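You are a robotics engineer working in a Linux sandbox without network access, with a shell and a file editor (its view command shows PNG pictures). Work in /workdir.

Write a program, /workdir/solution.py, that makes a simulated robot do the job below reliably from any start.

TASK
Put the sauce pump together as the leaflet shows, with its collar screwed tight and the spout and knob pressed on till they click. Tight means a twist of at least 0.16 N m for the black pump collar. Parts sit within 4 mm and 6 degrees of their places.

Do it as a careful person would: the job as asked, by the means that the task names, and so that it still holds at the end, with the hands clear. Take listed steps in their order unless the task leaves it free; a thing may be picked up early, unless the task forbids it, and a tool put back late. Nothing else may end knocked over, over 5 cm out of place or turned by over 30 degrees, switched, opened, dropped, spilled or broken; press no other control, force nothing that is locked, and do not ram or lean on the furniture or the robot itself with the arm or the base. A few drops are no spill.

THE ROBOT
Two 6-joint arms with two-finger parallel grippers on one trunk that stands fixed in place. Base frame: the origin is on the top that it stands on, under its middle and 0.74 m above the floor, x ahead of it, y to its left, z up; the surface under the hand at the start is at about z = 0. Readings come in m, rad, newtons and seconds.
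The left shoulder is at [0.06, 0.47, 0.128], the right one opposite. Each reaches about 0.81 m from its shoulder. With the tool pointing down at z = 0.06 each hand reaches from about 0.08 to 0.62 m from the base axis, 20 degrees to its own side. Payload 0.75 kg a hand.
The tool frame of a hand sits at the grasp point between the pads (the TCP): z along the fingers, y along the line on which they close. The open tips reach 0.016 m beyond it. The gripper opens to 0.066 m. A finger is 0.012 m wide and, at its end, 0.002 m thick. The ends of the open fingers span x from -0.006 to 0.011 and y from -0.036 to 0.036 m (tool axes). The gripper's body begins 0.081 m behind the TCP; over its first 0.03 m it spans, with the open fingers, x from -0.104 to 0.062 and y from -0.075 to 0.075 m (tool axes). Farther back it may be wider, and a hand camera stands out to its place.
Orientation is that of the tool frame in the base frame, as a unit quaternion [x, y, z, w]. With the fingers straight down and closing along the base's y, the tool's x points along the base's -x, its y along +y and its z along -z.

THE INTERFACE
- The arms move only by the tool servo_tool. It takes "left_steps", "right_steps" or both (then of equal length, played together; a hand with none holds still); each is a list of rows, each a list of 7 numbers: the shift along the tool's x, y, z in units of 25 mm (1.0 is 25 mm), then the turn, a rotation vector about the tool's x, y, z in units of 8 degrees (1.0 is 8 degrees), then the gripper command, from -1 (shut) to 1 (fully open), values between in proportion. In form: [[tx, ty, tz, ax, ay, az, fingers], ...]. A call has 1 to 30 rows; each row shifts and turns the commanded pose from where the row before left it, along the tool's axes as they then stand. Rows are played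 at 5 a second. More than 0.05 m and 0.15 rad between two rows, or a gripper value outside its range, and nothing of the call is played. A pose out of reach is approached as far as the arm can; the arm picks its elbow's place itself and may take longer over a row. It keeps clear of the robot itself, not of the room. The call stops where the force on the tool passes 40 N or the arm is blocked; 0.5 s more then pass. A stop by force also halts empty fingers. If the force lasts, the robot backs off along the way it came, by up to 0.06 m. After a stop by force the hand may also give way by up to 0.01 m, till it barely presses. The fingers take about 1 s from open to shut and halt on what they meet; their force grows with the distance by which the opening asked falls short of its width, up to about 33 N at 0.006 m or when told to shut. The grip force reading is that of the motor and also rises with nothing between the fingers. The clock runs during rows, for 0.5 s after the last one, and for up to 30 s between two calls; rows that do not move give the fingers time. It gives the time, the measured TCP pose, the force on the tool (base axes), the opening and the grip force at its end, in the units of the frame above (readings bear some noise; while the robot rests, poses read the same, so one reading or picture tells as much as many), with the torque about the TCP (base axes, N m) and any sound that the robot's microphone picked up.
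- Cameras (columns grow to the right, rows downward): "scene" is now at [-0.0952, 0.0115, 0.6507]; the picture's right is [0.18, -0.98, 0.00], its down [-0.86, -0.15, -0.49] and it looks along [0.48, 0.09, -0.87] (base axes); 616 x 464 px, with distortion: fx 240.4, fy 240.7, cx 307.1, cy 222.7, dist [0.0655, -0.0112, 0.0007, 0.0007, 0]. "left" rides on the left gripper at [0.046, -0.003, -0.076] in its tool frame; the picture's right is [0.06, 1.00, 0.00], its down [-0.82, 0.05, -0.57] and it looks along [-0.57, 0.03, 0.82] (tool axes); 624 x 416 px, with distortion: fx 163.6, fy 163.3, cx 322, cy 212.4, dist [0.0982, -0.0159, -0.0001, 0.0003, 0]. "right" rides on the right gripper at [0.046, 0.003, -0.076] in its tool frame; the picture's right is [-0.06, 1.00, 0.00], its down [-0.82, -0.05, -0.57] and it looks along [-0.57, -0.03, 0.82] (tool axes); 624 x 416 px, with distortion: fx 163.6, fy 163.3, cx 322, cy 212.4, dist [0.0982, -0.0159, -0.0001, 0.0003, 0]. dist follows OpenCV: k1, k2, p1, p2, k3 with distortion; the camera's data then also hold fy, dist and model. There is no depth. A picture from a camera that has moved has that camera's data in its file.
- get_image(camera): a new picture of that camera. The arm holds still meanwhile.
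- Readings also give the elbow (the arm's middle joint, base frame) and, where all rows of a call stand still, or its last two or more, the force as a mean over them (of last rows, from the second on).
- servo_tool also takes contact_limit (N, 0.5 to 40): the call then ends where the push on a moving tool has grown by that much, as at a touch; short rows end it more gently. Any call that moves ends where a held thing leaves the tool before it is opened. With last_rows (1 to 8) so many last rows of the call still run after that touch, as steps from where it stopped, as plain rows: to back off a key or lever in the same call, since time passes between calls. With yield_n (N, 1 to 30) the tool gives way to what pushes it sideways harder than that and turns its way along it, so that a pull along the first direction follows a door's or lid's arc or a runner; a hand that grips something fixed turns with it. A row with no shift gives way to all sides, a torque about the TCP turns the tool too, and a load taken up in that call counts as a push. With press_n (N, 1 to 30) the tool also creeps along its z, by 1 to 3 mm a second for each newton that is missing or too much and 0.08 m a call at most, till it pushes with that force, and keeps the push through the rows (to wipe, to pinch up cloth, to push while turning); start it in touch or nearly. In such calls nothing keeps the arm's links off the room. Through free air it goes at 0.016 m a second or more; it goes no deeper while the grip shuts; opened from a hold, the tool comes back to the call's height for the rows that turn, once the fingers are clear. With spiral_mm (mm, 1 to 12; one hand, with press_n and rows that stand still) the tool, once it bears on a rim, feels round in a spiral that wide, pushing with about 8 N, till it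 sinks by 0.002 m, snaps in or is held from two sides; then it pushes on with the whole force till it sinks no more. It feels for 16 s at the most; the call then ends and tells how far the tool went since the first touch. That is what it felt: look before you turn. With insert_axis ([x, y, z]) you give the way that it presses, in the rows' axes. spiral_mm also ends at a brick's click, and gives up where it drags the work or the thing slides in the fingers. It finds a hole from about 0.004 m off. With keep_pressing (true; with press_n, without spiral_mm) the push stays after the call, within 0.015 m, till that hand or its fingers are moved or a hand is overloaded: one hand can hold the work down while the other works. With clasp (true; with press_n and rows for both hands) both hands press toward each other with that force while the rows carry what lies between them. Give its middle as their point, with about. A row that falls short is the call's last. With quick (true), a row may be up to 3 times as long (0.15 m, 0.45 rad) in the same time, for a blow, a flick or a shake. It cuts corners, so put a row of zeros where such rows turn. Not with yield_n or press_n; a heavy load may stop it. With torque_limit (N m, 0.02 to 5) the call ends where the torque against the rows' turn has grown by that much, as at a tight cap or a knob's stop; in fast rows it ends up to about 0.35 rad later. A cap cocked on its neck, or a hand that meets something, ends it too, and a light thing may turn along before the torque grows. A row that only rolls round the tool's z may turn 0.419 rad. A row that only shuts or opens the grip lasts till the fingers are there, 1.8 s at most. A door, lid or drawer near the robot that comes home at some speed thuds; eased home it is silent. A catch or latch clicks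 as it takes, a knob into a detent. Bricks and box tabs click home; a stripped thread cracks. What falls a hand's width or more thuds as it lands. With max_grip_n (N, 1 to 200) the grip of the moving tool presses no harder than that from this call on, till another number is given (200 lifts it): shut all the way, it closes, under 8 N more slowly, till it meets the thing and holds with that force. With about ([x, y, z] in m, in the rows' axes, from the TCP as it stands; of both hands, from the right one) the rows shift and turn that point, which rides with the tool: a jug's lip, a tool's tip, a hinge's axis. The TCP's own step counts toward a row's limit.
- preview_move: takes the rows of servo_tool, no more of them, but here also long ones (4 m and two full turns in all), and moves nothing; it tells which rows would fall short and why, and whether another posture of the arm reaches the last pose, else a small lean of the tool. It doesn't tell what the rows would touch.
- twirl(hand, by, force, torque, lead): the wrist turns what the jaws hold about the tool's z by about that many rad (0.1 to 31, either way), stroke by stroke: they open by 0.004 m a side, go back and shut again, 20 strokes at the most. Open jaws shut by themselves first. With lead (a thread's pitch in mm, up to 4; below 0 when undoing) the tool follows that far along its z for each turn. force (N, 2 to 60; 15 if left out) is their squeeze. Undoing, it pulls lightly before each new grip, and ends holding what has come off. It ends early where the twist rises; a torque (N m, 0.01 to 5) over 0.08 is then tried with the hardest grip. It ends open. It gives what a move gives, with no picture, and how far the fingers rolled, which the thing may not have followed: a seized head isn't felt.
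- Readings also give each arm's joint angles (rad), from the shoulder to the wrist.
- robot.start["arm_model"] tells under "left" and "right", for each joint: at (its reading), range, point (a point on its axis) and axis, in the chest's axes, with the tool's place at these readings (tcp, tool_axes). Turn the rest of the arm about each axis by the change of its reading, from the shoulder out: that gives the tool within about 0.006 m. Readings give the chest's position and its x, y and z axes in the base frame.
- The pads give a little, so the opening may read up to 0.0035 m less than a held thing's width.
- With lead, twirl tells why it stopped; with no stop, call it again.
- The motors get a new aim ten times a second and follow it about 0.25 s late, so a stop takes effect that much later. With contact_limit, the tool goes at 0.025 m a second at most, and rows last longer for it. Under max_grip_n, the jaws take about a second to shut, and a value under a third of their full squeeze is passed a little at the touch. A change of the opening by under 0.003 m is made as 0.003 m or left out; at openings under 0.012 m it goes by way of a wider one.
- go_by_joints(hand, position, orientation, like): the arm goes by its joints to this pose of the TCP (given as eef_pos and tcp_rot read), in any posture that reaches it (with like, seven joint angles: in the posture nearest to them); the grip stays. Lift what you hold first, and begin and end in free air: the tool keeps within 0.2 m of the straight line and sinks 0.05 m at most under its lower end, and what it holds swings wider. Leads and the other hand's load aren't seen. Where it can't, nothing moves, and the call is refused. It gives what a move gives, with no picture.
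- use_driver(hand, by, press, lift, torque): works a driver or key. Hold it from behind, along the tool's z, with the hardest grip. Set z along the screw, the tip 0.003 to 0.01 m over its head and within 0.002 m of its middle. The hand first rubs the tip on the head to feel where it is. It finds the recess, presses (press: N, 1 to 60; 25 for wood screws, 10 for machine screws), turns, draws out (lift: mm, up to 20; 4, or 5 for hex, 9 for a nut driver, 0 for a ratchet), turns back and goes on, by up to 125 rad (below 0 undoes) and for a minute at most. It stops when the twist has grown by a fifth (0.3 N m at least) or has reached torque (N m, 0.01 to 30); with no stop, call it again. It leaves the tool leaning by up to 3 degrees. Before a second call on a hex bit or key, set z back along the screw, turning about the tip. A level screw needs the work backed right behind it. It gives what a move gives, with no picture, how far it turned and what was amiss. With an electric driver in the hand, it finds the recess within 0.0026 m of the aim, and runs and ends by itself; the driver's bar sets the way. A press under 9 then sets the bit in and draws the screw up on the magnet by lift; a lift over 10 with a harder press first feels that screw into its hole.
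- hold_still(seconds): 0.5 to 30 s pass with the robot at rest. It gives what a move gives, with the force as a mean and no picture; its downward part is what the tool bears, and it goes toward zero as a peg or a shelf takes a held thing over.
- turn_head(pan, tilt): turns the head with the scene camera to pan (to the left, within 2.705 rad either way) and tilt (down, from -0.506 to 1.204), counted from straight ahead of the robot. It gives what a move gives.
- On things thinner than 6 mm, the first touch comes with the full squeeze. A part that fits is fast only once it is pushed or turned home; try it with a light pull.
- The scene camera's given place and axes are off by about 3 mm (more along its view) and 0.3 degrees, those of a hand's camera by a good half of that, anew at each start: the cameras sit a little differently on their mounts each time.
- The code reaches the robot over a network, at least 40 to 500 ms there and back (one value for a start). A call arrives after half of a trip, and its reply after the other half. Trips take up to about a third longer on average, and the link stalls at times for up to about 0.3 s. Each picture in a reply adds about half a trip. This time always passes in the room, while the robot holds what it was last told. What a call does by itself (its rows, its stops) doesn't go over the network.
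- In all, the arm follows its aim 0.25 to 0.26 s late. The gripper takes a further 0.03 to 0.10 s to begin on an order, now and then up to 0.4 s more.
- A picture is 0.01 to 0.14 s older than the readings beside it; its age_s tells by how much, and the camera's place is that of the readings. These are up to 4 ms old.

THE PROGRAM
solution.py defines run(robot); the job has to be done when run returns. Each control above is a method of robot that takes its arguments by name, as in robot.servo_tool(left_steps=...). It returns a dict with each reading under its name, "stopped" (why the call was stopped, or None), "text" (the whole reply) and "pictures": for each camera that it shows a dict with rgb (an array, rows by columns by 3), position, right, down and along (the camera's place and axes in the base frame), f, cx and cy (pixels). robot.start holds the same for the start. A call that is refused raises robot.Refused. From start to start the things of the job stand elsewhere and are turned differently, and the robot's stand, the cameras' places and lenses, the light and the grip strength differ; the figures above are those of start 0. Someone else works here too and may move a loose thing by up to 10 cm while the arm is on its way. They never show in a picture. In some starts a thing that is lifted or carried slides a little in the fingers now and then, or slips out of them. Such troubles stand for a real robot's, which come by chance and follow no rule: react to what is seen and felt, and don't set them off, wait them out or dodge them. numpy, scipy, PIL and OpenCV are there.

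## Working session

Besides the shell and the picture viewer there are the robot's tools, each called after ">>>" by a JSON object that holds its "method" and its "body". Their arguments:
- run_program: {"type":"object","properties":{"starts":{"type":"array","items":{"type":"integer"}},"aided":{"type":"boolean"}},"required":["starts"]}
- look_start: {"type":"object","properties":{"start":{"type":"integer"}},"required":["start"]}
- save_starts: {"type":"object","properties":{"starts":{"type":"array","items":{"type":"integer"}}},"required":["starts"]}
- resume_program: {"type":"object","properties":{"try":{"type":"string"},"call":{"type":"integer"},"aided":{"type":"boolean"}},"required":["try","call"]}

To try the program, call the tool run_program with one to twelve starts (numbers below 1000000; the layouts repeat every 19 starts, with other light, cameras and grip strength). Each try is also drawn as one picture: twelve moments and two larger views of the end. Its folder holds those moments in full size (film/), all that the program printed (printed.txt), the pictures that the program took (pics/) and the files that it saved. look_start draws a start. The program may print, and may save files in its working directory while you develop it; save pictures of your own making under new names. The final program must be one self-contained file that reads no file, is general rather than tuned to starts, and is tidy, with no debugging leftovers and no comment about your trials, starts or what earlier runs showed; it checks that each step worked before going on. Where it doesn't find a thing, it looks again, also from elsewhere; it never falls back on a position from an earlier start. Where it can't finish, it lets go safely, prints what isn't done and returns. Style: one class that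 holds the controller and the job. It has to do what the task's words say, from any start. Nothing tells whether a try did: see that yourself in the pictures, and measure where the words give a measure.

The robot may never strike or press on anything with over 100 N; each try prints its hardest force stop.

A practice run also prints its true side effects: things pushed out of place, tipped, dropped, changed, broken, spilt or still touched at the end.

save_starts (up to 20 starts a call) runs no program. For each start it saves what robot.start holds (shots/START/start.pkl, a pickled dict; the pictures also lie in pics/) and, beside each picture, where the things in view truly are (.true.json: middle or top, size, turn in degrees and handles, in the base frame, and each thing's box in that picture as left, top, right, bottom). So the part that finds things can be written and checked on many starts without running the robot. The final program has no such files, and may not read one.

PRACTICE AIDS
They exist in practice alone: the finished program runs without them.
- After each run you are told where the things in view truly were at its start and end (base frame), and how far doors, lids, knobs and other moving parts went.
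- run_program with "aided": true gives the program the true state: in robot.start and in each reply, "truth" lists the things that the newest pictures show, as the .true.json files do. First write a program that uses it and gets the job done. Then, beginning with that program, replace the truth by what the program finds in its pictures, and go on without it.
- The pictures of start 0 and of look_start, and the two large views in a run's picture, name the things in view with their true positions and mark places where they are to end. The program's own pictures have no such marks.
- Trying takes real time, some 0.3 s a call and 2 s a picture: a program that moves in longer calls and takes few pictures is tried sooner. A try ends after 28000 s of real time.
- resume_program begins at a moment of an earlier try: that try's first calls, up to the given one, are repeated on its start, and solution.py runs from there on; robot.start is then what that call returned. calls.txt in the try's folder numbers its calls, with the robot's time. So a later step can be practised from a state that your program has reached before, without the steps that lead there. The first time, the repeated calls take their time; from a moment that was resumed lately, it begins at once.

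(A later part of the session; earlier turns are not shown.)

>>> {"method": "run_program", "body": {"starts": [82,83,84,85,86,87,88,89,90,91], "aided": false}}

```text
start 82: the program ran to its end; ended at 1103 s after 474 calls; force stops 0; side effects: none; picture: runs/035_start82/film.png
truly, at the start (base frame, m): steel sauce well middle [0.338, 0.099, 0.048], turned 171.0 degrees; pump body middle [0.147, 0.246, 0.057], turned -114.0 degrees; pump lid middle [0.175, -0.125, 0.012], turned -102.0 degrees; pump plunger middle [0.388, -0.046, 0.078], turned -85.0 degrees; black pump collar middle [0.335, -0.218, 0.01], turned -145.0 degrees; pump spout middle [0.395, -0.133, 0.05], turned -85.0 degrees; red pump knob middle [0.297, -0.022, 0.014], turned 169.0 degrees; pump parts holder middle [0.39, -0.076, 0.026], turned -85.0 degrees; leaflet middle [0.584, -0.009, 0.133], turned -80.0 degrees
truly, at the end (base frame, m): steel sauce well middle [0.338, 0.099, 0.048], turned 170.0 degrees; pump body middle [0.338, 0.1, 0.069], turned -9.0 degrees; pump lid middle [0.337, 0.1, 0.1], turned -10.0 degrees; pump plunger middle [0.307, 0.106, 0.098], turned -86.0 degrees; black pump collar middle [0.307, 0.106, 0.122], turned -83.0 degrees; pump spout middle [0.405, 0.089, 0.128], turned -10.0 degrees; red pump knob middle [0.307, 0.106, 0.172], turned 89.0 degrees
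Setback: the lid has slipped out of the fingers
The pump is assembled.

start 83: the program ran to its end; ended at 858 s after 485 calls; force stops 0; side effects: none; picture: runs/035_start83/film.png
truly, at the start (base frame, m): steel sauce well middle [0.385, -0.052, 0.048], turned -90.0 degrees; pump body middle [0.372, 0.228, 0.057], turned 61.0 degrees; pump lid middle [0.199, 0.21, 0.012], turned 129.0 degrees; pump plunger middle [0.424, -0.227, 0.078], turned -68.0 degrees; black pump collar middle [0.208, -0.185, 0.01], turned 14.0 degrees; pump spout middle [0.456, -0.308, 0.05], turned -68.0 degrees; red pump knob middle [0.249, -0.103, 0.014], turned -169.0 degrees; pump parts holder middle [0.435, -0.255, 0.026], turned -68.0 degrees; leaflet middle [0.605, 0.025, 0.133], turned -90.0 degrees
truly, at the end (base frame, m): steel sauce well middle [0.385, -0.052, 0.048], turned -90.0 degrees; pump body middle [0.385, -0.052, 0.069], turned 88.0 degrees; pump lid middle [0.385, -0.051, 0.1], turned 89.0 degrees; pump plunger middle [0.385, -0.083, 0.098], turned -57.0 degrees; black pump collar middle [0.385, -0.083, 0.122], turned -1.0 degrees; pump spout middle [0.387, 0.016, 0.128], turned 88.0 degrees; red pump knob middle [0.385, -0.083, 0.172], turned -173.0 degrees; pump parts holder middle [0.434, -0.256, 0.026], turned -69.0 degrees
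The pump is assembled.

start 84: the program ran to its end; ended at 866 s after 456 calls; force stops 0; side effects: none; picture: runs/035_start84/film.png
truly, at the start (base frame, m): steel sauce well middle [0.214, -0.018, 0.048], turned 41.0 degrees; pump body middle [0.413, 0.071, 0.057], turned -82.0 degrees; pump lid middle [0.176, 0.15, 0.012], turned -6.0 degrees; pump plunger middle [0.426, -0.099, 0.078], turned -107.0 degrees; black pump collar middle [0.405, -0.364, 0.01], turned 154.0 degrees; pump spout middle [0.4, -0.182, 0.05], turned -107.0 degrees; red pump knob middle [0.15, -0.249, 0.014], turned -78.0 degrees; pump parts holder middle [0.417, -0.127, 0.026], turned -107.0 degrees
truly, at the end (base frame, m): steel sauce well middle [0.214, -0.019, 0.048], turned 41.0 degrees; pump body middle [0.213, -0.019, 0.069], turned 39.0 degrees; pump lid middle [0.213, -0.02, 0.1], turned 41.0 degrees; pump plunger middle [0.19, -0.039, 0.098], turned -86.0 degrees; black pump collar middle [0.189, -0.039, 0.122], turned -160.0 degrees; pump spout middle [0.267, 0.023, 0.128], turned 36.0 degrees; red pump knob middle [0.19, -0.039, 0.172], turned 30.0 degrees
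Setback: the body has slid in the fingers
Setback: the knob is not where it was expected
The pump is assembled.

start 85: the program ran to its end; ended at 956 s after 526 calls; force stops 0; side effects: none; picture: runs/035_start85/film.png
truly, at the start (base frame, m): steel sauce well middle [0.069, -0.277, 0.048], turned -1.0 degrees; pump body middle [-0.05, -0.223, 0.057], turned -98.0 degrees; pump lid middle [0.323, -0.109, 0.012], turned 78.0 degrees; pump plunger middle [0.127, 0.171, 0.078], turned 72.0 degrees; black pump collar middle [0.026, 0.162, 0.01], turned -154.0 degrees; pump spout middle [0.155, 0.254, 0.05], turned 72.0 degrees; red pump knob middle [0.207, -0.025, 0.014], turned 32.0 degrees; pump parts holder middle [0.137, 0.199, 0.026], turned 72.0 degrees
truly, at the end (base frame, m): steel sauce well middle [0.069, -0.277, 0.048], turned -2.0 degrees; pump body middle [0.068, -0.277, 0.069], turned 178.0 degrees; pump lid middle [0.068, -0.278, 0.1], turned 177.0 degrees; pump plunger middle [0.099, -0.278, 0.098], turned 64.0 degrees; black pump collar middle [0.099, -0.278, 0.122], turned 124.0 degrees; pump spout middle [-0.001, -0.274, 0.128], turned 177.0 degrees; red pump knob middle [0.099, -0.278, 0.172], turned 39.0 degrees
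The pump is assembled.

start 86: the program ran to its end; ended at 890 s after 473 calls; force stops 0; side effects: none; picture: runs/035_start86/film.png
truly, at the start (base frame, m): steel sauce well middle [0.434, 0.018, 0.048], turned -151.0 degrees; pump body middle [0.25, 0.077, 0.057], turned 55.0 degrees; pump lid middle [0.404, 0.236, 0.012], turned -14.0 degrees; pump plunger middle [0.436, -0.138, 0.078], turned -69.0 degrees; black pump collar middle [0.297, -0.022, 0.01], turned -122.0 degrees; pump spout middle [0.468, -0.219, 0.05], turned -69.0 degrees; red pump knob middle [0.414, -0.32, 0.014], turned 160.0 degrees; pump parts holder middle [0.447, -0.166, 0.026], turned -69.0 degrees; leaflet middle [0.647, 0.057, 0.133], turned -88.0 degrees
truly, at the end (base frame, m): steel sauce well middle [0.434, 0.018, 0.048], turned -152.0 degrees; pump body middle [0.434, 0.018, 0.069], turned 27.0 degrees; pump lid middle [0.433, 0.018, 0.1], turned 27.0 degrees; pump plunger middle [0.406, 0.003, 0.098], turned -48.0 degrees; black pump collar middle [0.406, 0.004, 0.122], turned -125.0 degrees; pump spout middle [0.495, 0.049, 0.128], turned 27.0 degrees; red pump knob middle [0.406, 0.003, 0.172], turned 161.0 degrees
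The pump is assembled.

start 87: the program ran to its end; ended at 864 s after 453 calls; force stops 0; side effects: none; picture: runs/035_start87/film.png
truly, at the start (base frame, m): steel sauce well middle [0.389, 0.021, 0.048], turned -30.0 degrees; pump body middle [0.463, 0.317, 0.057], turned 174.0 degrees; pump lid middle [0.244, 0.268, 0.012], turned -41.0 degrees; pump plunger middle [0.36, -0.169, 0.078], turned -96.0 degrees; black pump collar middle [0.431, 0.232, 0.01], turned 140.0 degrees; pump spout middle [0.351, -0.255, 0.05], turned -96.0 degrees; red pump knob middle [0.241, -0.116, 0.014], turned -59.0 degrees; pump parts holder middle [0.357, -0.198, 0.026], turned -96.0 degrees; leaflet middle [0.65, 0.064, 0.133], turned -93.0 degrees
truly, at the end (base frame, m): steel sauce well middle [0.389, 0.021, 0.048], turned -30.0 degrees; pump body middle [0.39, 0.019, 0.069], turned -30.0 degrees; pump lid middle [0.39, 0.019, 0.1], turned -30.0 degrees; pump plunger middle [0.363, 0.035, 0.098], turned -74.0 degrees; black pump collar middle [0.363, 0.035, 0.122], turned 93.0 degrees; pump spout middle [0.449, -0.015, 0.128], turned -30.0 degrees; red pump knob middle [0.363, 0.035, 0.172], turned -32.0 degrees; pump parts holder middle [0.357, -0.199, 0.026], turned -96.0 degrees
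The pump is assembled.

start 88: the program ran to its end; ended at 829 s after 449 calls; force stops 0; side effects: none; picture: runs/035_start88/film.png
truly, at the start (base frame, m): steel sauce well middle [0.314, 0.105, 0.048], turned 74.0 degrees; pump body middle [0.463, 0.215, 0.057], turned -74.0 degrees; pump lid middle [0.267, 0.344, 0.012], turned 110.0 degrees; pump plunger middle [0.326, -0.087, 0.078], turned -71.0 degrees; black pump collar middle [0.239, -0.24, 0.01], turned 114.0 degrees; pump spout middle [0.354, -0.169, 0.05], turned -71.0 degrees; red pump knob middle [0.129, 0.035, 0.014], turned 146.0 degrees; pump parts holder middle [0.336, -0.115, 0.026], turned -71.0 degrees; leaflet middle [0.624, 0.035, 0.133], turned -89.0 degrees
truly, at the end (base frame, m): steel sauce well middle [0.314, 0.105, 0.048], turned 74.0 degrees; pump body middle [0.315, 0.106, 0.069], turned -108.0 degrees; pump lid middle [0.315, 0.105, 0.1], turned -107.0 degrees; pump plunger middle [0.324, 0.135, 0.098], turned -40.0 degrees; black pump collar middle [0.324, 0.135, 0.122], turned -110.0 degrees; pump spout middle [0.295, 0.04, 0.128], turned -107.0 degrees; red pump knob middle [0.324, 0.135, 0.172], turned -166.0 degrees
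The pump is assembled.

start 89: the program ran to its end; ended at 824 s after 454 calls; force stops 0; side effects: none; picture: runs/035_start89/film.png
truly, at the start (base frame, m): steel sauce well middle [0.208, 0.078, 0.048], turned -17.0 degrees; pump body middle [0.363, 0.017, 0.057], turned -89.0 degrees; pump lid middle [0.327, 0.342, 0.012], turned -101.0 degrees; pump plunger middle [0.487, -0.132, 0.078], turned -87.0 degrees; black pump collar middle [0.339, -0.24, 0.01], turned 165.0 degrees; pump spout middle [0.492, -0.22, 0.05], turned -87.0 degrees; red pump knob middle [0.167, -0.188, 0.014], turned 48.0 degrees; leaflet middle [0.59, 0.192, 0.133], turned -89.0 degrees; end fork middle [0.23, -0.938, 0.016], turned -90.0 degrees; end fork middle [0.23, -1.043, 0.016], turned 90.0 degrees; pump parts holder middle [0.489, -0.162, 0.026], turned -87.0 degrees
truly, at the end (base frame, m): steel sauce well middle [0.208, 0.078, 0.048], turned -17.0 degrees; pump body middle [0.207, 0.078, 0.069], turned 162.0 degrees; pump lid middle [0.208, 0.078, 0.1], turned 163.0 degrees; pump plunger middle [0.237, 0.068, 0.098], turned -73.0 degrees; black pump collar middle [0.237, 0.068, 0.122], turned 163.0 degrees; pump spout middle [0.142, 0.098, 0.128], turned 165.0 degrees; red pump knob middle [0.237, 0.068, 0.172], turned 67.0 degrees
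The pump is assembled.

start 90: the program ran to its end; ended at 927 s after 447 calls; force stops 0; side effects: none; picture: runs/035_start90/film.png
truly, at the start (base frame, m): steel sauce well middle [0.217, -0.046, 0.048], turned -67.0 degrees; pump body middle [0.381, 0.079, 0.057], turned 50.0 degrees; pump lid middle [0.224, 0.238, 0.012], turned -89.0 degrees; pump plunger middle [0.443, -0.056, 0.078], turned -72.0 degrees; black pump collar middle [0.356, -0.248, 0.01], turned 152.0 degrees; pump spout middle [0.47, -0.139, 0.05], turned -72.0 degrees; red pump knob middle [0.131, -0.21, 0.014], turned -167.0 degrees; pump parts holder middle [0.452, -0.085, 0.026], turned -72.0 degrees; leaflet middle [0.65, 0.068, 0.133], turned -95.0 degrees
truly, at the end (base frame, m): steel sauce well middle [0.217, -0.047, 0.048], turned -67.0 degrees; pump body middle [0.218, -0.047, 0.069], turned -68.0 degrees; pump lid middle [0.218, -0.047, 0.1], turned -68.0 degrees; pump plunger middle [0.207, -0.018, 0.098], turned -54.0 degrees; black pump collar middle [0.206, -0.018, 0.122], turned 159.0 degrees; pump spout middle [0.245, -0.11, 0.128], turned -67.0 degrees; red pump knob middle [0.207, -0.018, 0.172], turned -157.0 degrees
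Setback: the body has slid in the fingers
The pump is assembled.

start 91: the program ran to its end; ended at 882 s after 445 calls; force stops 0; side effects: none; picture: runs/035_start91/film.png
truly, at the start (base frame, m): steel sauce well middle [0.343, 0.003, 0.048], turned -6.0 degrees; pump body middle [0.429, 0.286, 0.057], turned -41.0 degrees; pump lid middle [0.18, 0.168, 0.012], turned -165.0 degrees; pump plunger middle [0.296, -0.253, 0.078], turned -79.0 degrees; black pump collar middle [0.256, -0.126, 0.01], turned 159.0 degrees; pump spout middle [0.313, -0.339, 0.05], turned -79.0 degrees; red pump knob middle [0.325, -0.145, 0.014], turned -10.0 degrees; pump parts holder middle [0.302, -0.283, 0.026], turned -79.0 degrees; leaflet middle [0.602, -0.019, 0.133], turned -103.0 degrees
truly, at the end (base frame, m): steel sauce well middle [0.343, 0.002, 0.048], turned -6.0 degrees; pump body middle [0.345, 0.002, 0.069], turned -6.0 degrees; pump lid middle [0.344, 0.002, 0.1], turned -6.0 degrees; pump plunger middle [0.314, 0.006, 0.098], turned -65.0 degrees; black pump collar middle [0.314, 0.006, 0.122], turned -172.0 degrees; pump spout middle [0.412, -0.006, 0.128], turned -7.0 degrees; red pump knob middle [0.314, 0.006, 0.172], turned -20.0 degrees; pump parts holder middle [0.301, -0.284, 0.026], turned -79.0 degrees
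The pump is assembled.
```

View /workdir/runs/035_start82/film.png

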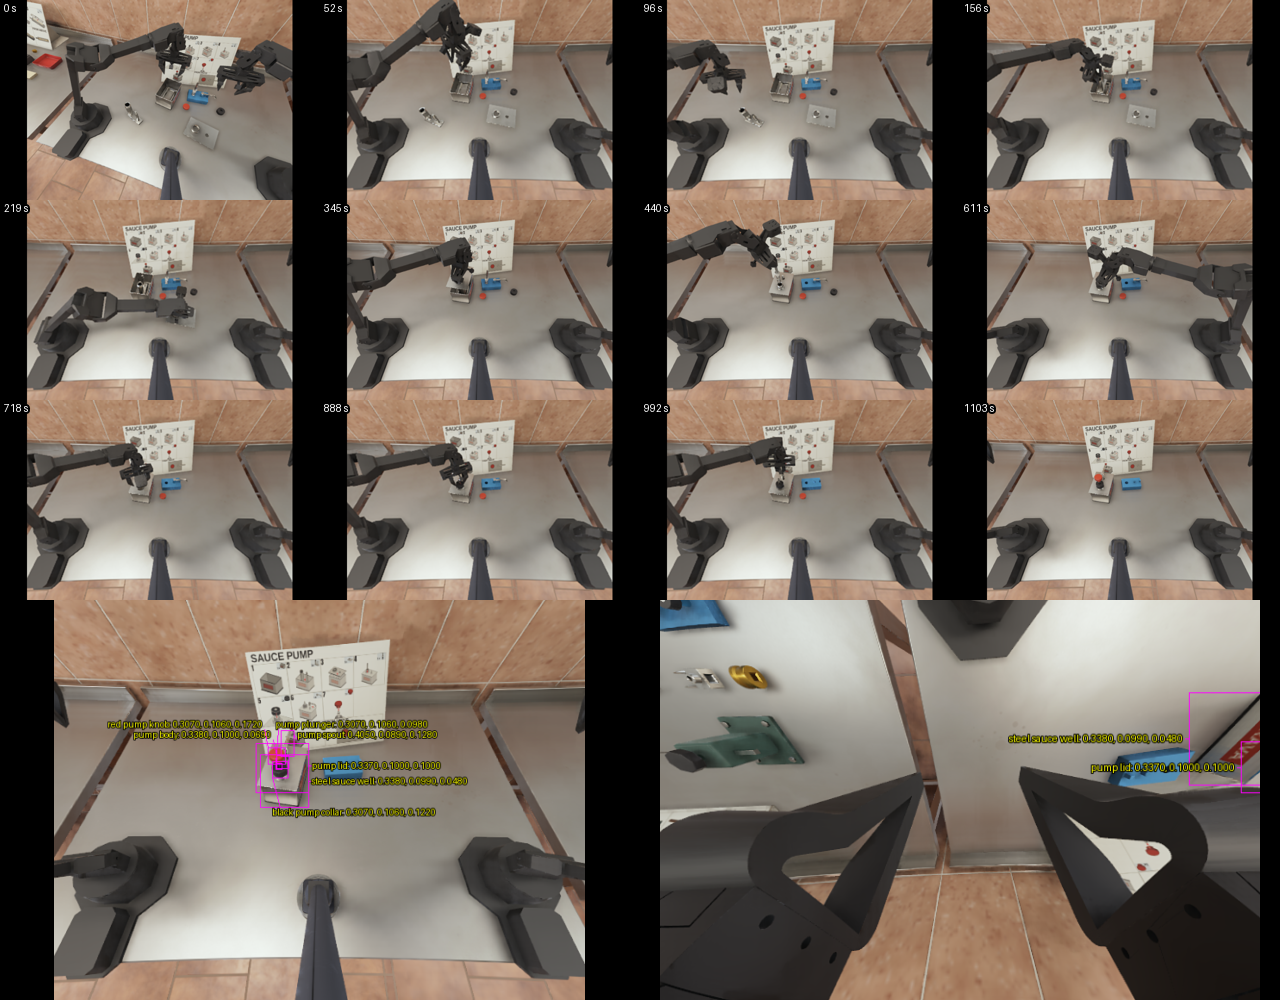

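```bash
cd /workdir; ls runs/035_start82 | head; head -5 runs/035_start82/calls.txt | cut -c1-250; grep -n -i "thud\|snap\|crack\|click" runs/035_start8[24]/calls.txt | cut -c1-200 | head
```

```text
calls.txt
film
film.png
pics
printed.txt
solution.py
1 1.3 s go_by_joints
2 6.1 s servo_tool
3 7.3 s go_by_joints
4 11.6 s servo_tool
5 13.3 s turn_head
```

View /workdir/runs/035_start84/film.png

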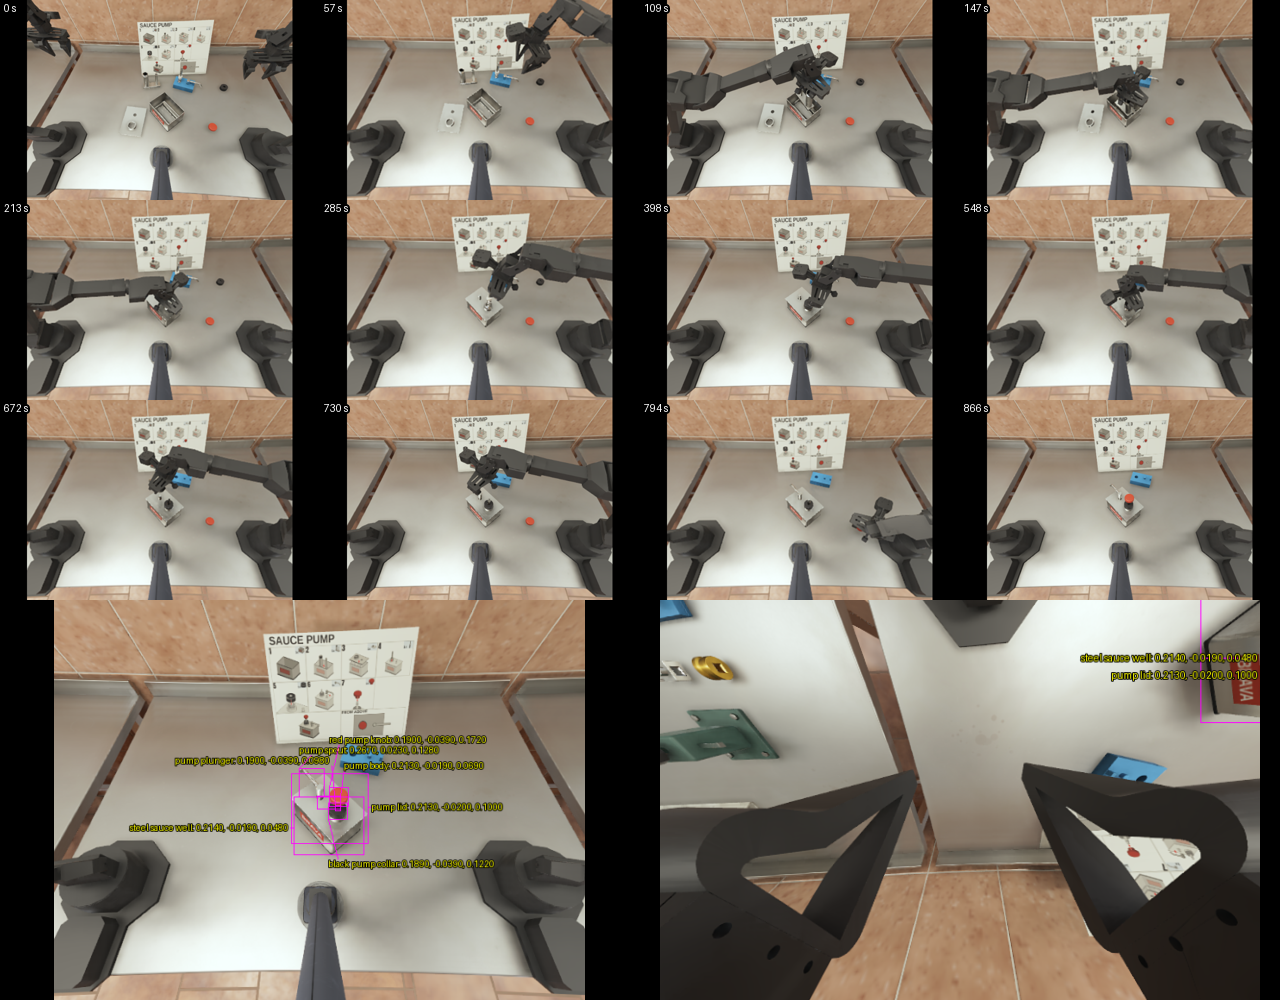

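View /workdir/runs/035_start90/film.png

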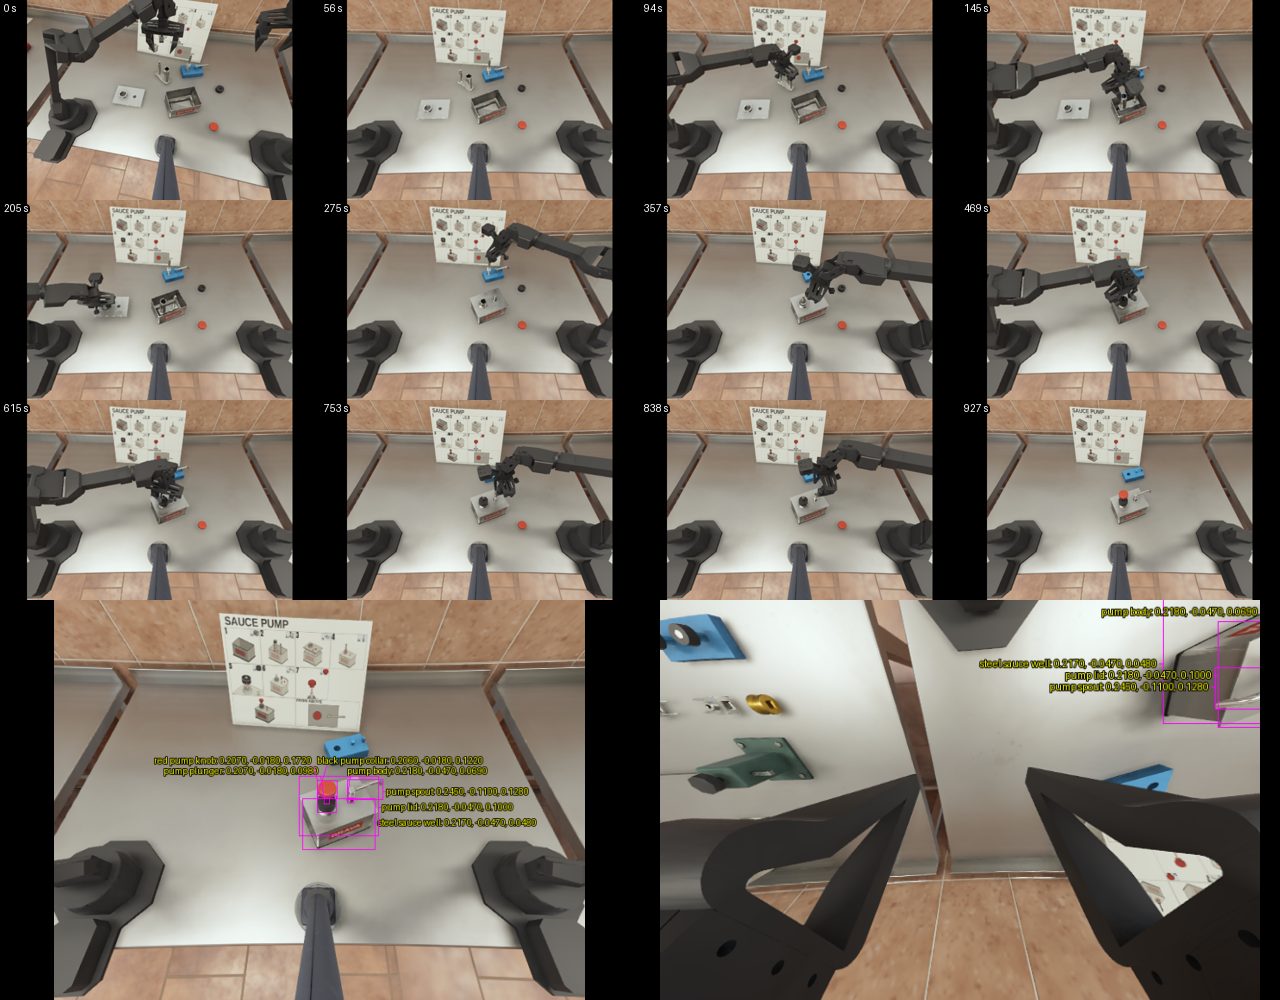

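>>> {"method": "run_program", "body": {"starts": [92,93,94,95,96,97,98,99,100,101,102,103], "aided": false}}

```text
start 92: the program ran to its end; ended at 890 s after 482 calls; force stops 0; side effects: none; picture: runs/036_start92/film.png
truly, at the start (base frame, m): steel sauce well middle [0.266, -0.025, 0.048], turned -45.0 degrees; pump body middle [0.386, 0.163, 0.057], turned -35.0 degrees; pump lid middle [0.152, 0.198, 0.012], turned -81.0 degrees; pump plunger middle [0.361, -0.298, 0.078], turned -80.0 degrees; black pump collar middle [0.26, -0.184, 0.01], turned -35.0 degrees; pump spout middle [0.376, -0.384, 0.05], turned -80.0 degrees; red pump knob middle [0.348, -0.198, 0.014], turned -116.0 degrees; pump parts holder middle [0.366, -0.327, 0.026], turned -80.0 degrees; leaflet middle [0.575, -0.175, 0.133], turned -88.0 degrees
truly, at the end (base frame, m): steel sauce well middle [0.266, -0.024, 0.048], turned -46.0 degrees; pump body middle [0.266, -0.023, 0.069], turned -47.0 degrees; pump lid middle [0.267, -0.023, 0.1], turned -46.0 degrees; pump plunger middle [0.245, -0.001, 0.098], turned -20.0 degrees; black pump collar middle [0.245, -0.001, 0.122], turned 24.0 degrees; pump spout middle [0.313, -0.073, 0.128], turned -47.0 degrees; red pump knob middle [0.245, -0.001, 0.172], turned -133.0 degrees; pump parts holder middle [0.365, -0.327, 0.026], turned -81.0 degrees
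The pump is assembled.

start 93: the program ran to its end; ended at 1190 s after 435 calls; force stops 0; side effects: none; picture: runs/036_start93/film.png
truly, at the start (base frame, m): steel sauce well middle [0.312, 0.019, 0.048], turned 129.0 degrees; pump body middle [0.432, 0.195, 0.057], turned 94.0 degrees; pump lid middle [0.236, 0.253, 0.012], turned -110.0 degrees; pump plunger middle [0.46, -0.119, 0.078], turned -82.0 degrees; black pump collar middle [0.306, -0.254, 0.01], turned 140.0 degrees; pump spout middle [0.472, -0.205, 0.05], turned -82.0 degrees; red pump knob middle [0.174, -0.007, 0.014], turned -28.0 degrees; pump parts holder middle [0.464, -0.148, 0.026], turned -82.0 degrees; leaflet middle [0.644, -0.066, 0.133], turned -97.0 degrees
truly, at the end (base frame, m): steel sauce well middle [0.312, 0.019, 0.048], turned 129.0 degrees; pump body middle [0.312, 0.019, 0.069], turned -52.0 degrees; pump lid middle [0.312, 0.02, 0.1], turned -51.0 degrees; pump plunger middle [0.293, 0.044, 0.098], turned -50.0 degrees; black pump collar middle [0.293, 0.044, 0.122], turned 139.0 degrees; pump spout middle [0.473, -0.191, 0.039], turned -68.0 degrees; red pump knob middle [0.174, -0.007, 0.014], turned -28.0 degrees
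Setback: the spout has slipped out of the fingers
Setback: the fingers missed the spout
Setback: the spout has slipped out of the fingers
Setback: neither hand can take the spout to its place
Setback: neither hand can take the spout to its place
Setback: neither hand can take the spout to its place
Setback: neither hand can take the spout to its place
Setback: neither hand can take the spout to its place
Setback: neither hand can take the spout to its place
Setback: neither hand can take the spout to its place
Not done: spout, knob

start 94: the program ran to its end; ended at 937 s after 475 calls; force stops 0; side effects: none; picture: runs/036_start94/film.png
truly, at the start (base frame, m): steel sauce well middle [0.255, -0.006, 0.048], turned -95.0 degrees; pump body middle [0.4, 0.258, 0.057], turned 86.0 degrees; pump lid middle [0.209, 0.231, 0.012], turned 51.0 degrees; pump plunger middle [0.365, -0.19, 0.078], turned -100.0 degrees; black pump collar middle [0.358, -0.05, 0.01], turned 83.0 degrees; pump spout middle [0.35, -0.276, 0.05], turned -100.0 degrees; red pump knob middle [0.47, -0.361, 0.014], turned -20.0 degrees; pump parts holder middle [0.36, -0.219, 0.026], turned -100.0 degrees; leaflet middle [0.597, -0.038, 0.133], turned -87.0 degrees
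truly, at the end (base frame, m): steel sauce well middle [0.255, -0.005, 0.048], turned -95.0 degrees; pump body middle [0.257, -0.003, 0.069], turned 85.0 degrees; pump lid middle [0.256, -0.004, 0.1], turned 85.0 degrees; pump plunger middle [0.254, -0.034, 0.098], turned -78.0 degrees; black pump collar middle [0.254, -0.034, 0.122], turned -22.0 degrees; pump spout middle [0.264, 0.065, 0.128], turned 84.0 degrees; red pump knob middle [0.254, -0.034, 0.172], turned 23.0 degrees; pump parts holder middle [0.36, -0.22, 0.026], turned -100.0 degrees
Setback: the body has slid in the fingers
Setback: the knob is not where it was expected
The pump is assembled.

start 95: the program ran to its end; ended at 809 s after 457 calls; force stops 0; side effects: none; picture: runs/036_start95/film.png
truly, at the start (base frame, m): steel sauce well middle [0.333, -0.055, 0.048], turned -63.0 degrees; pump body middle [0.161, -0.003, 0.057], turned -69.0 degrees; pump lid middle [0.41, 0.203, 0.012], turned -144.0 degrees; pump plunger middle [0.469, -0.223, 0.078], turned -85.0 degrees; black pump collar middle [0.475, 0.015, 0.01], turned 88.0 degrees; pump spout middle [0.476, -0.31, 0.05], turned -85.0 degrees; red pump knob middle [0.322, -0.214, 0.014], turned 143.0 degrees; leaflet middle [0.638, -0.052, 0.133], turned -92.0 degrees; end fork middle [0.23, -1.038, 0.016], turned -90.0 degrees; pump parts holder middle [0.471, -0.253, 0.026], turned -85.0 degrees
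truly, at the end (base frame, m): steel sauce well middle [0.333, -0.055, 0.048], turned -63.0 degrees; pump body middle [0.333, -0.056, 0.069], turned -64.0 degrees; pump lid middle [0.332, -0.056, 0.1], turned -63.0 degrees; pump plunger middle [0.32, -0.028, 0.098], turned -81.0 degrees; black pump collar middle [0.319, -0.028, 0.122], turned 101.0 degrees; pump spout middle [0.363, -0.117, 0.128], turned -63.0 degrees; red pump knob middle [0.32, -0.028, 0.172], turned 116.0 degrees; pump parts holder middle [0.469, -0.253, 0.026], turned -86.0 degrees
The pump is assembled.

start 96: the program ran to its end; ended at 904 s after 494 calls; force stops 0; side effects: none; picture: runs/036_start96/film.png
truly, at the start (base frame, m): steel sauce well middle [0.204, -0.043, 0.048], turned 78.0 degrees; pump body middle [0.44, 0.164, 0.057], turned 164.0 degrees; pump lid middle [0.176, 0.174, 0.012], turned 158.0 degrees; pump plunger middle [0.478, -0.255, 0.078], turned -111.0 degrees; black pump collar middle [0.226, -0.184, 0.01], turned -142.0 degrees; pump spout middle [0.447, -0.337, 0.05], turned -111.0 degrees; red pump knob middle [0.325, -0.012, 0.014], turned 33.0 degrees; pump parts holder middle [0.467, -0.283, 0.026], turned -111.0 degrees; leaflet middle [0.625, 0.028, 0.133], turned -90.0 degrees
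truly, at the end (base frame, m): steel sauce well middle [0.204, -0.042, 0.048], turned 78.0 degrees; pump body middle [0.204, -0.042, 0.069], turned -101.0 degrees; pump lid middle [0.203, -0.043, 0.1], turned -102.0 degrees; pump plunger middle [0.21, -0.012, 0.098], turned -52.0 degrees; black pump collar middle [0.21, -0.012, 0.122], turned -151.0 degrees; pump spout middle [0.192, -0.109, 0.128], turned -100.0 degrees; red pump knob middle [0.21, -0.012, 0.172], turned -35.0 degrees; pump parts holder middle [0.466, -0.283, 0.026], turned -111.0 degrees
Setback: the spout has slid in the fingers
The pump is assembled.

start 97: the program ran to its end; ended at 875 s after 470 calls; force stops 0; side effects: none; picture: runs/036_start97/film.png
truly, at the start (base frame, m): steel sauce well middle [0.362, 0.013, 0.048], turned -162.0 degrees; pump body middle [0.381, 0.271, 0.057], turned -13.0 degrees; pump lid middle [0.126, 0.048, 0.012], turned 92.0 degrees; pump plunger middle [0.379, -0.189, 0.078], turned -116.0 degrees; black pump collar middle [0.213, -0.196, 0.01], turned 39.0 degrees; pump spout middle [0.34, -0.268, 0.05], turned -116.0 degrees; red pump knob middle [0.127, -0.121, 0.014], turned 91.0 degrees; pump parts holder middle [0.365, -0.216, 0.026], turned -116.0 degrees; leaflet middle [0.588, -0.015, 0.133], turned -95.0 degrees
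truly, at the end (base frame, m): steel sauce well middle [0.363, 0.013, 0.048], turned -162.0 degrees; pump body middle [0.364, 0.013, 0.069], turned 18.0 degrees; pump lid middle [0.363, 0.014, 0.1], turned 18.0 degrees; pump plunger middle [0.335, 0.004, 0.098], turned -97.0 degrees; black pump collar middle [0.334, 0.004, 0.122], turned 40.0 degrees; pump spout middle [0.429, 0.034, 0.128], turned 18.0 degrees; red pump knob middle [0.335, 0.004, 0.172], turned 21.0 degrees; pump parts holder middle [0.366, -0.218, 0.026], turned -116.0 degrees
Setback: the knob is not where it was expected
The pump is assembled.

start 98: the program ran to its end; ended at 1110 s after 470 calls; force stops 0; side effects: none; picture: runs/036_start98/film.png
truly, at the start (base frame, m): steel sauce well middle [0.284, 0.057, 0.048], turned -83.0 degrees; pump body middle [0.404, 0.372, 0.057], turned -62.0 degrees; pump lid middle [0.208, 0.291, 0.012], turned -151.0 degrees; pump plunger middle [0.297, -0.089, 0.078], turned -106.0 degrees; black pump collar middle [0.175, 0.162, 0.01], turned -103.0 degrees; pump spout middle [0.274, -0.173, 0.05], turned -106.0 degrees; red pump knob middle [0.099, 0.052, 0.014], turned 150.0 degrees; pump parts holder middle [0.289, -0.118, 0.026], turned -106.0 degrees; leaflet middle [0.542, 0.061, 0.133], turned -84.0 degrees
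truly, at the end (base frame, m): steel sauce well middle [0.285, 0.056, 0.048], turned -83.0 degrees; pump body middle [0.286, 0.056, 0.069], turned -83.0 degrees; pump lid middle [0.286, 0.056, 0.1], turned -83.0 degrees; pump plunger middle [0.283, 0.087, 0.098], turned -104.0 degrees; black pump collar middle [0.282, 0.086, 0.122], turned -98.0 degrees; pump spout middle [0.295, -0.012, 0.128], turned -83.0 degrees; red pump knob middle [0.283, 0.087, 0.172], turned -104.0 degrees
Setback: the knob is not where it was expected
The pump is assembled.

start 99: the program ran to its end; ended at 803 s after 442 calls; force stops 0; side effects: none; picture: runs/036_start99/film.png
truly, at the start (base frame, m): steel sauce well middle [0.158, -0.041, 0.048], turned 77.0 degrees; pump body middle [0.293, 0.139, 0.057], turned 66.0 degrees; pump lid middle [0.142, 0.186, 0.012], turned 110.0 degrees; pump plunger middle [0.361, -0.214, 0.078], turned -106.0 degrees; black pump collar middle [0.139, -0.315, 0.01], turned -157.0 degrees; pump spout middle [0.338, -0.298, 0.05], turned -106.0 degrees; red pump knob middle [0.292, -0.115, 0.014], turned -113.0 degrees; leaflet middle [0.534, 0.006, 0.133], turned -89.0 degrees; pump parts holder middle [0.353, -0.243, 0.026], turned -106.0 degrees
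truly, at the end (base frame, m): steel sauce well middle [0.158, -0.041, 0.048], turned 77.0 degrees; pump body middle [0.158, -0.04, 0.069], turned -105.0 degrees; pump lid middle [0.158, -0.042, 0.1], turned -104.0 degrees; pump plunger middle [0.166, -0.01, 0.098], turned -78.0 degrees; black pump collar middle [0.166, -0.01, 0.122], turned -43.0 degrees; pump spout middle [0.141, -0.106, 0.128], turned -105.0 degrees; red pump knob middle [0.166, -0.01, 0.172], turned -139.0 degrees; pump parts holder middle [0.353, -0.243, 0.026], turned -106.0 degrees
The pump is assembled.

start 100: the program ran to its end; ended at 998 s after 470 calls; force stops 0; side effects: none; picture: runs/036_start100/film.png
truly, at the start (base frame, m): steel sauce well middle [0.171, 0.046, 0.048], turned 171.0 degrees; pump body middle [0.317, 0.197, 0.057], turned -95.0 degrees; pump lid middle [0.052, 0.288, 0.012], turned -21.0 degrees; pump plunger middle [0.292, -0.205, 0.078], turned -66.0 degrees; black pump collar middle [0.084, -0.199, 0.01], turned 17.0 degrees; pump spout middle [0.327, -0.285, 0.05], turned -66.0 degrees; red pump knob middle [0.167, -0.326, 0.014], turned 2.0 degrees; leaflet middle [0.481, 0.003, 0.133], turned -88.0 degrees; pump parts holder middle [0.304, -0.232, 0.026], turned -66.0 degrees
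truly, at the end (base frame, m): steel sauce well middle [0.171, 0.046, 0.048], turned 171.0 degrees; pump body middle [0.173, 0.047, 0.069], turned -10.0 degrees; pump lid middle [0.172, 0.046, 0.1], turned -10.0 degrees; pump plunger middle [0.142, 0.052, 0.098], turned -37.0 degrees; black pump collar middle [0.142, 0.052, 0.122], turned 35.0 degrees; pump spout middle [0.24, 0.035, 0.128], turned -10.0 degrees; red pump knob middle [0.142, 0.052, 0.172], turned 150.0 degrees; pump parts holder middle [0.303, -0.234, 0.026], turned -67.0 degrees
Setback: the lid is not where it was expected
The pump is assembled.

start 101: the program ran to its end; ended at 857 s after 438 calls; force stops 0; side effects: none; picture: runs/036_start101/film.png
truly, at the start (base frame, m): steel sauce well middle [0.338, 0.099, 0.048], turned 171.0 degrees; pump body middle [0.147, 0.246, 0.057], turned -114.0 degrees; pump lid middle [0.175, -0.125, 0.012], turned -102.0 degrees; pump plunger middle [0.388, -0.046, 0.078], turned -85.0 degrees; black pump collar middle [0.334, -0.218, 0.01], turned -145.0 degrees; pump spout middle [0.395, -0.133, 0.05], turned -85.0 degrees; red pump knob middle [0.297, -0.022, 0.014], turned 169.0 degrees; pump parts holder middle [0.39, -0.076, 0.026], turned -85.0 degrees; leaflet middle [0.584, -0.01, 0.133], turned -80.0 degrees
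truly, at the end (base frame, m): steel sauce well middle [0.338, 0.099, 0.048], turned 170.0 degrees; pump body middle [0.34, 0.1, 0.069], turned -10.0 degrees; pump lid middle [0.338, 0.1, 0.1], turned -10.0 degrees; pump plunger middle [0.309, 0.105, 0.098], turned -83.0 degrees; black pump collar middle [0.309, 0.105, 0.122], turned -81.0 degrees; pump spout middle [0.407, 0.088, 0.128], turned -10.0 degrees; red pump knob middle [0.309, 0.105, 0.172], turned 92.0 degrees
The pump is assembled.

start 102: the program ran to its end; ended at 960 s after 476 calls; force stops 0; side effects: none; picture: runs/036_start102/film.png
truly, at the start (base frame, m): steel sauce well middle [0.385, -0.052, 0.048], turned -90.0 degrees; pump body middle [0.372, 0.228, 0.057], turned 61.0 degrees; pump lid middle [0.199, 0.21, 0.012], turned 129.0 degrees; pump plunger middle [0.424, -0.227, 0.078], turned -68.0 degrees; black pump collar middle [0.208, -0.185, 0.01], turned 14.0 degrees; pump spout middle [0.456, -0.308, 0.05], turned -68.0 degrees; red pump knob middle [0.249, -0.103, 0.014], turned -169.0 degrees; pump parts holder middle [0.435, -0.255, 0.026], turned -68.0 degrees; leaflet middle [0.605, 0.025, 0.133], turned -90.0 degrees
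truly, at the end (base frame, m): steel sauce well middle [0.385, -0.052, 0.048], turned -90.0 degrees; pump body middle [0.384, -0.053, 0.069], turned 90.0 degrees; pump lid middle [0.385, -0.053, 0.1], turned 90.0 degrees; pump plunger middle [0.384, -0.084, 0.098], turned -60.0 degrees; black pump collar middle [0.384, -0.084, 0.122], turned 1.0 degrees; pump spout middle [0.385, 0.015, 0.128], turned 89.0 degrees; red pump knob middle [0.384, -0.084, 0.172], turned -142.0 degrees; pump parts holder middle [0.434, -0.256, 0.026], turned -69.0 degrees
Setback: the knob is not where it was expected
The pump is assembled.

start 103: the program ran to its end; ended at 1029 s after 507 calls; force stops 0; side effects: none; picture: runs/036_start103/film.png
truly, at the start (base frame, m): steel sauce well middle [0.214, -0.018, 0.048], turned 41.0 degrees; pump body middle [0.413, 0.071, 0.057], turned -82.0 degrees; pump lid middle [0.176, 0.15, 0.012], turned -6.0 degrees; pump plunger middle [0.426, -0.099, 0.078], turned -107.0 degrees; black pump collar middle [0.405, -0.364, 0.01], turned 154.0 degrees; pump spout middle [0.4, -0.182, 0.05], turned -107.0 degrees; red pump knob middle [0.15, -0.249, 0.014], turned -78.0 degrees; pump parts holder middle [0.417, -0.127, 0.026], turned -107.0 degrees; leaflet middle [0.603, -0.061, 0.133], turned -86.0 degrees
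truly, at the end (base frame, m): steel sauce well middle [0.215, -0.016, 0.048], turned 41.0 degrees; pump body middle [0.215, -0.015, 0.069], turned 39.0 degrees; pump lid middle [0.215, -0.015, 0.1], turned 40.0 degrees; pump plunger middle [0.191, -0.035, 0.098], turned -89.0 degrees; black pump collar middle [0.191, -0.035, 0.122], turned -169.0 degrees; pump spout middle [0.268, 0.028, 0.128], turned 39.0 degrees; red pump knob middle [0.192, -0.035, 0.172], turned -74.0 degrees
The pump is assembled.
```

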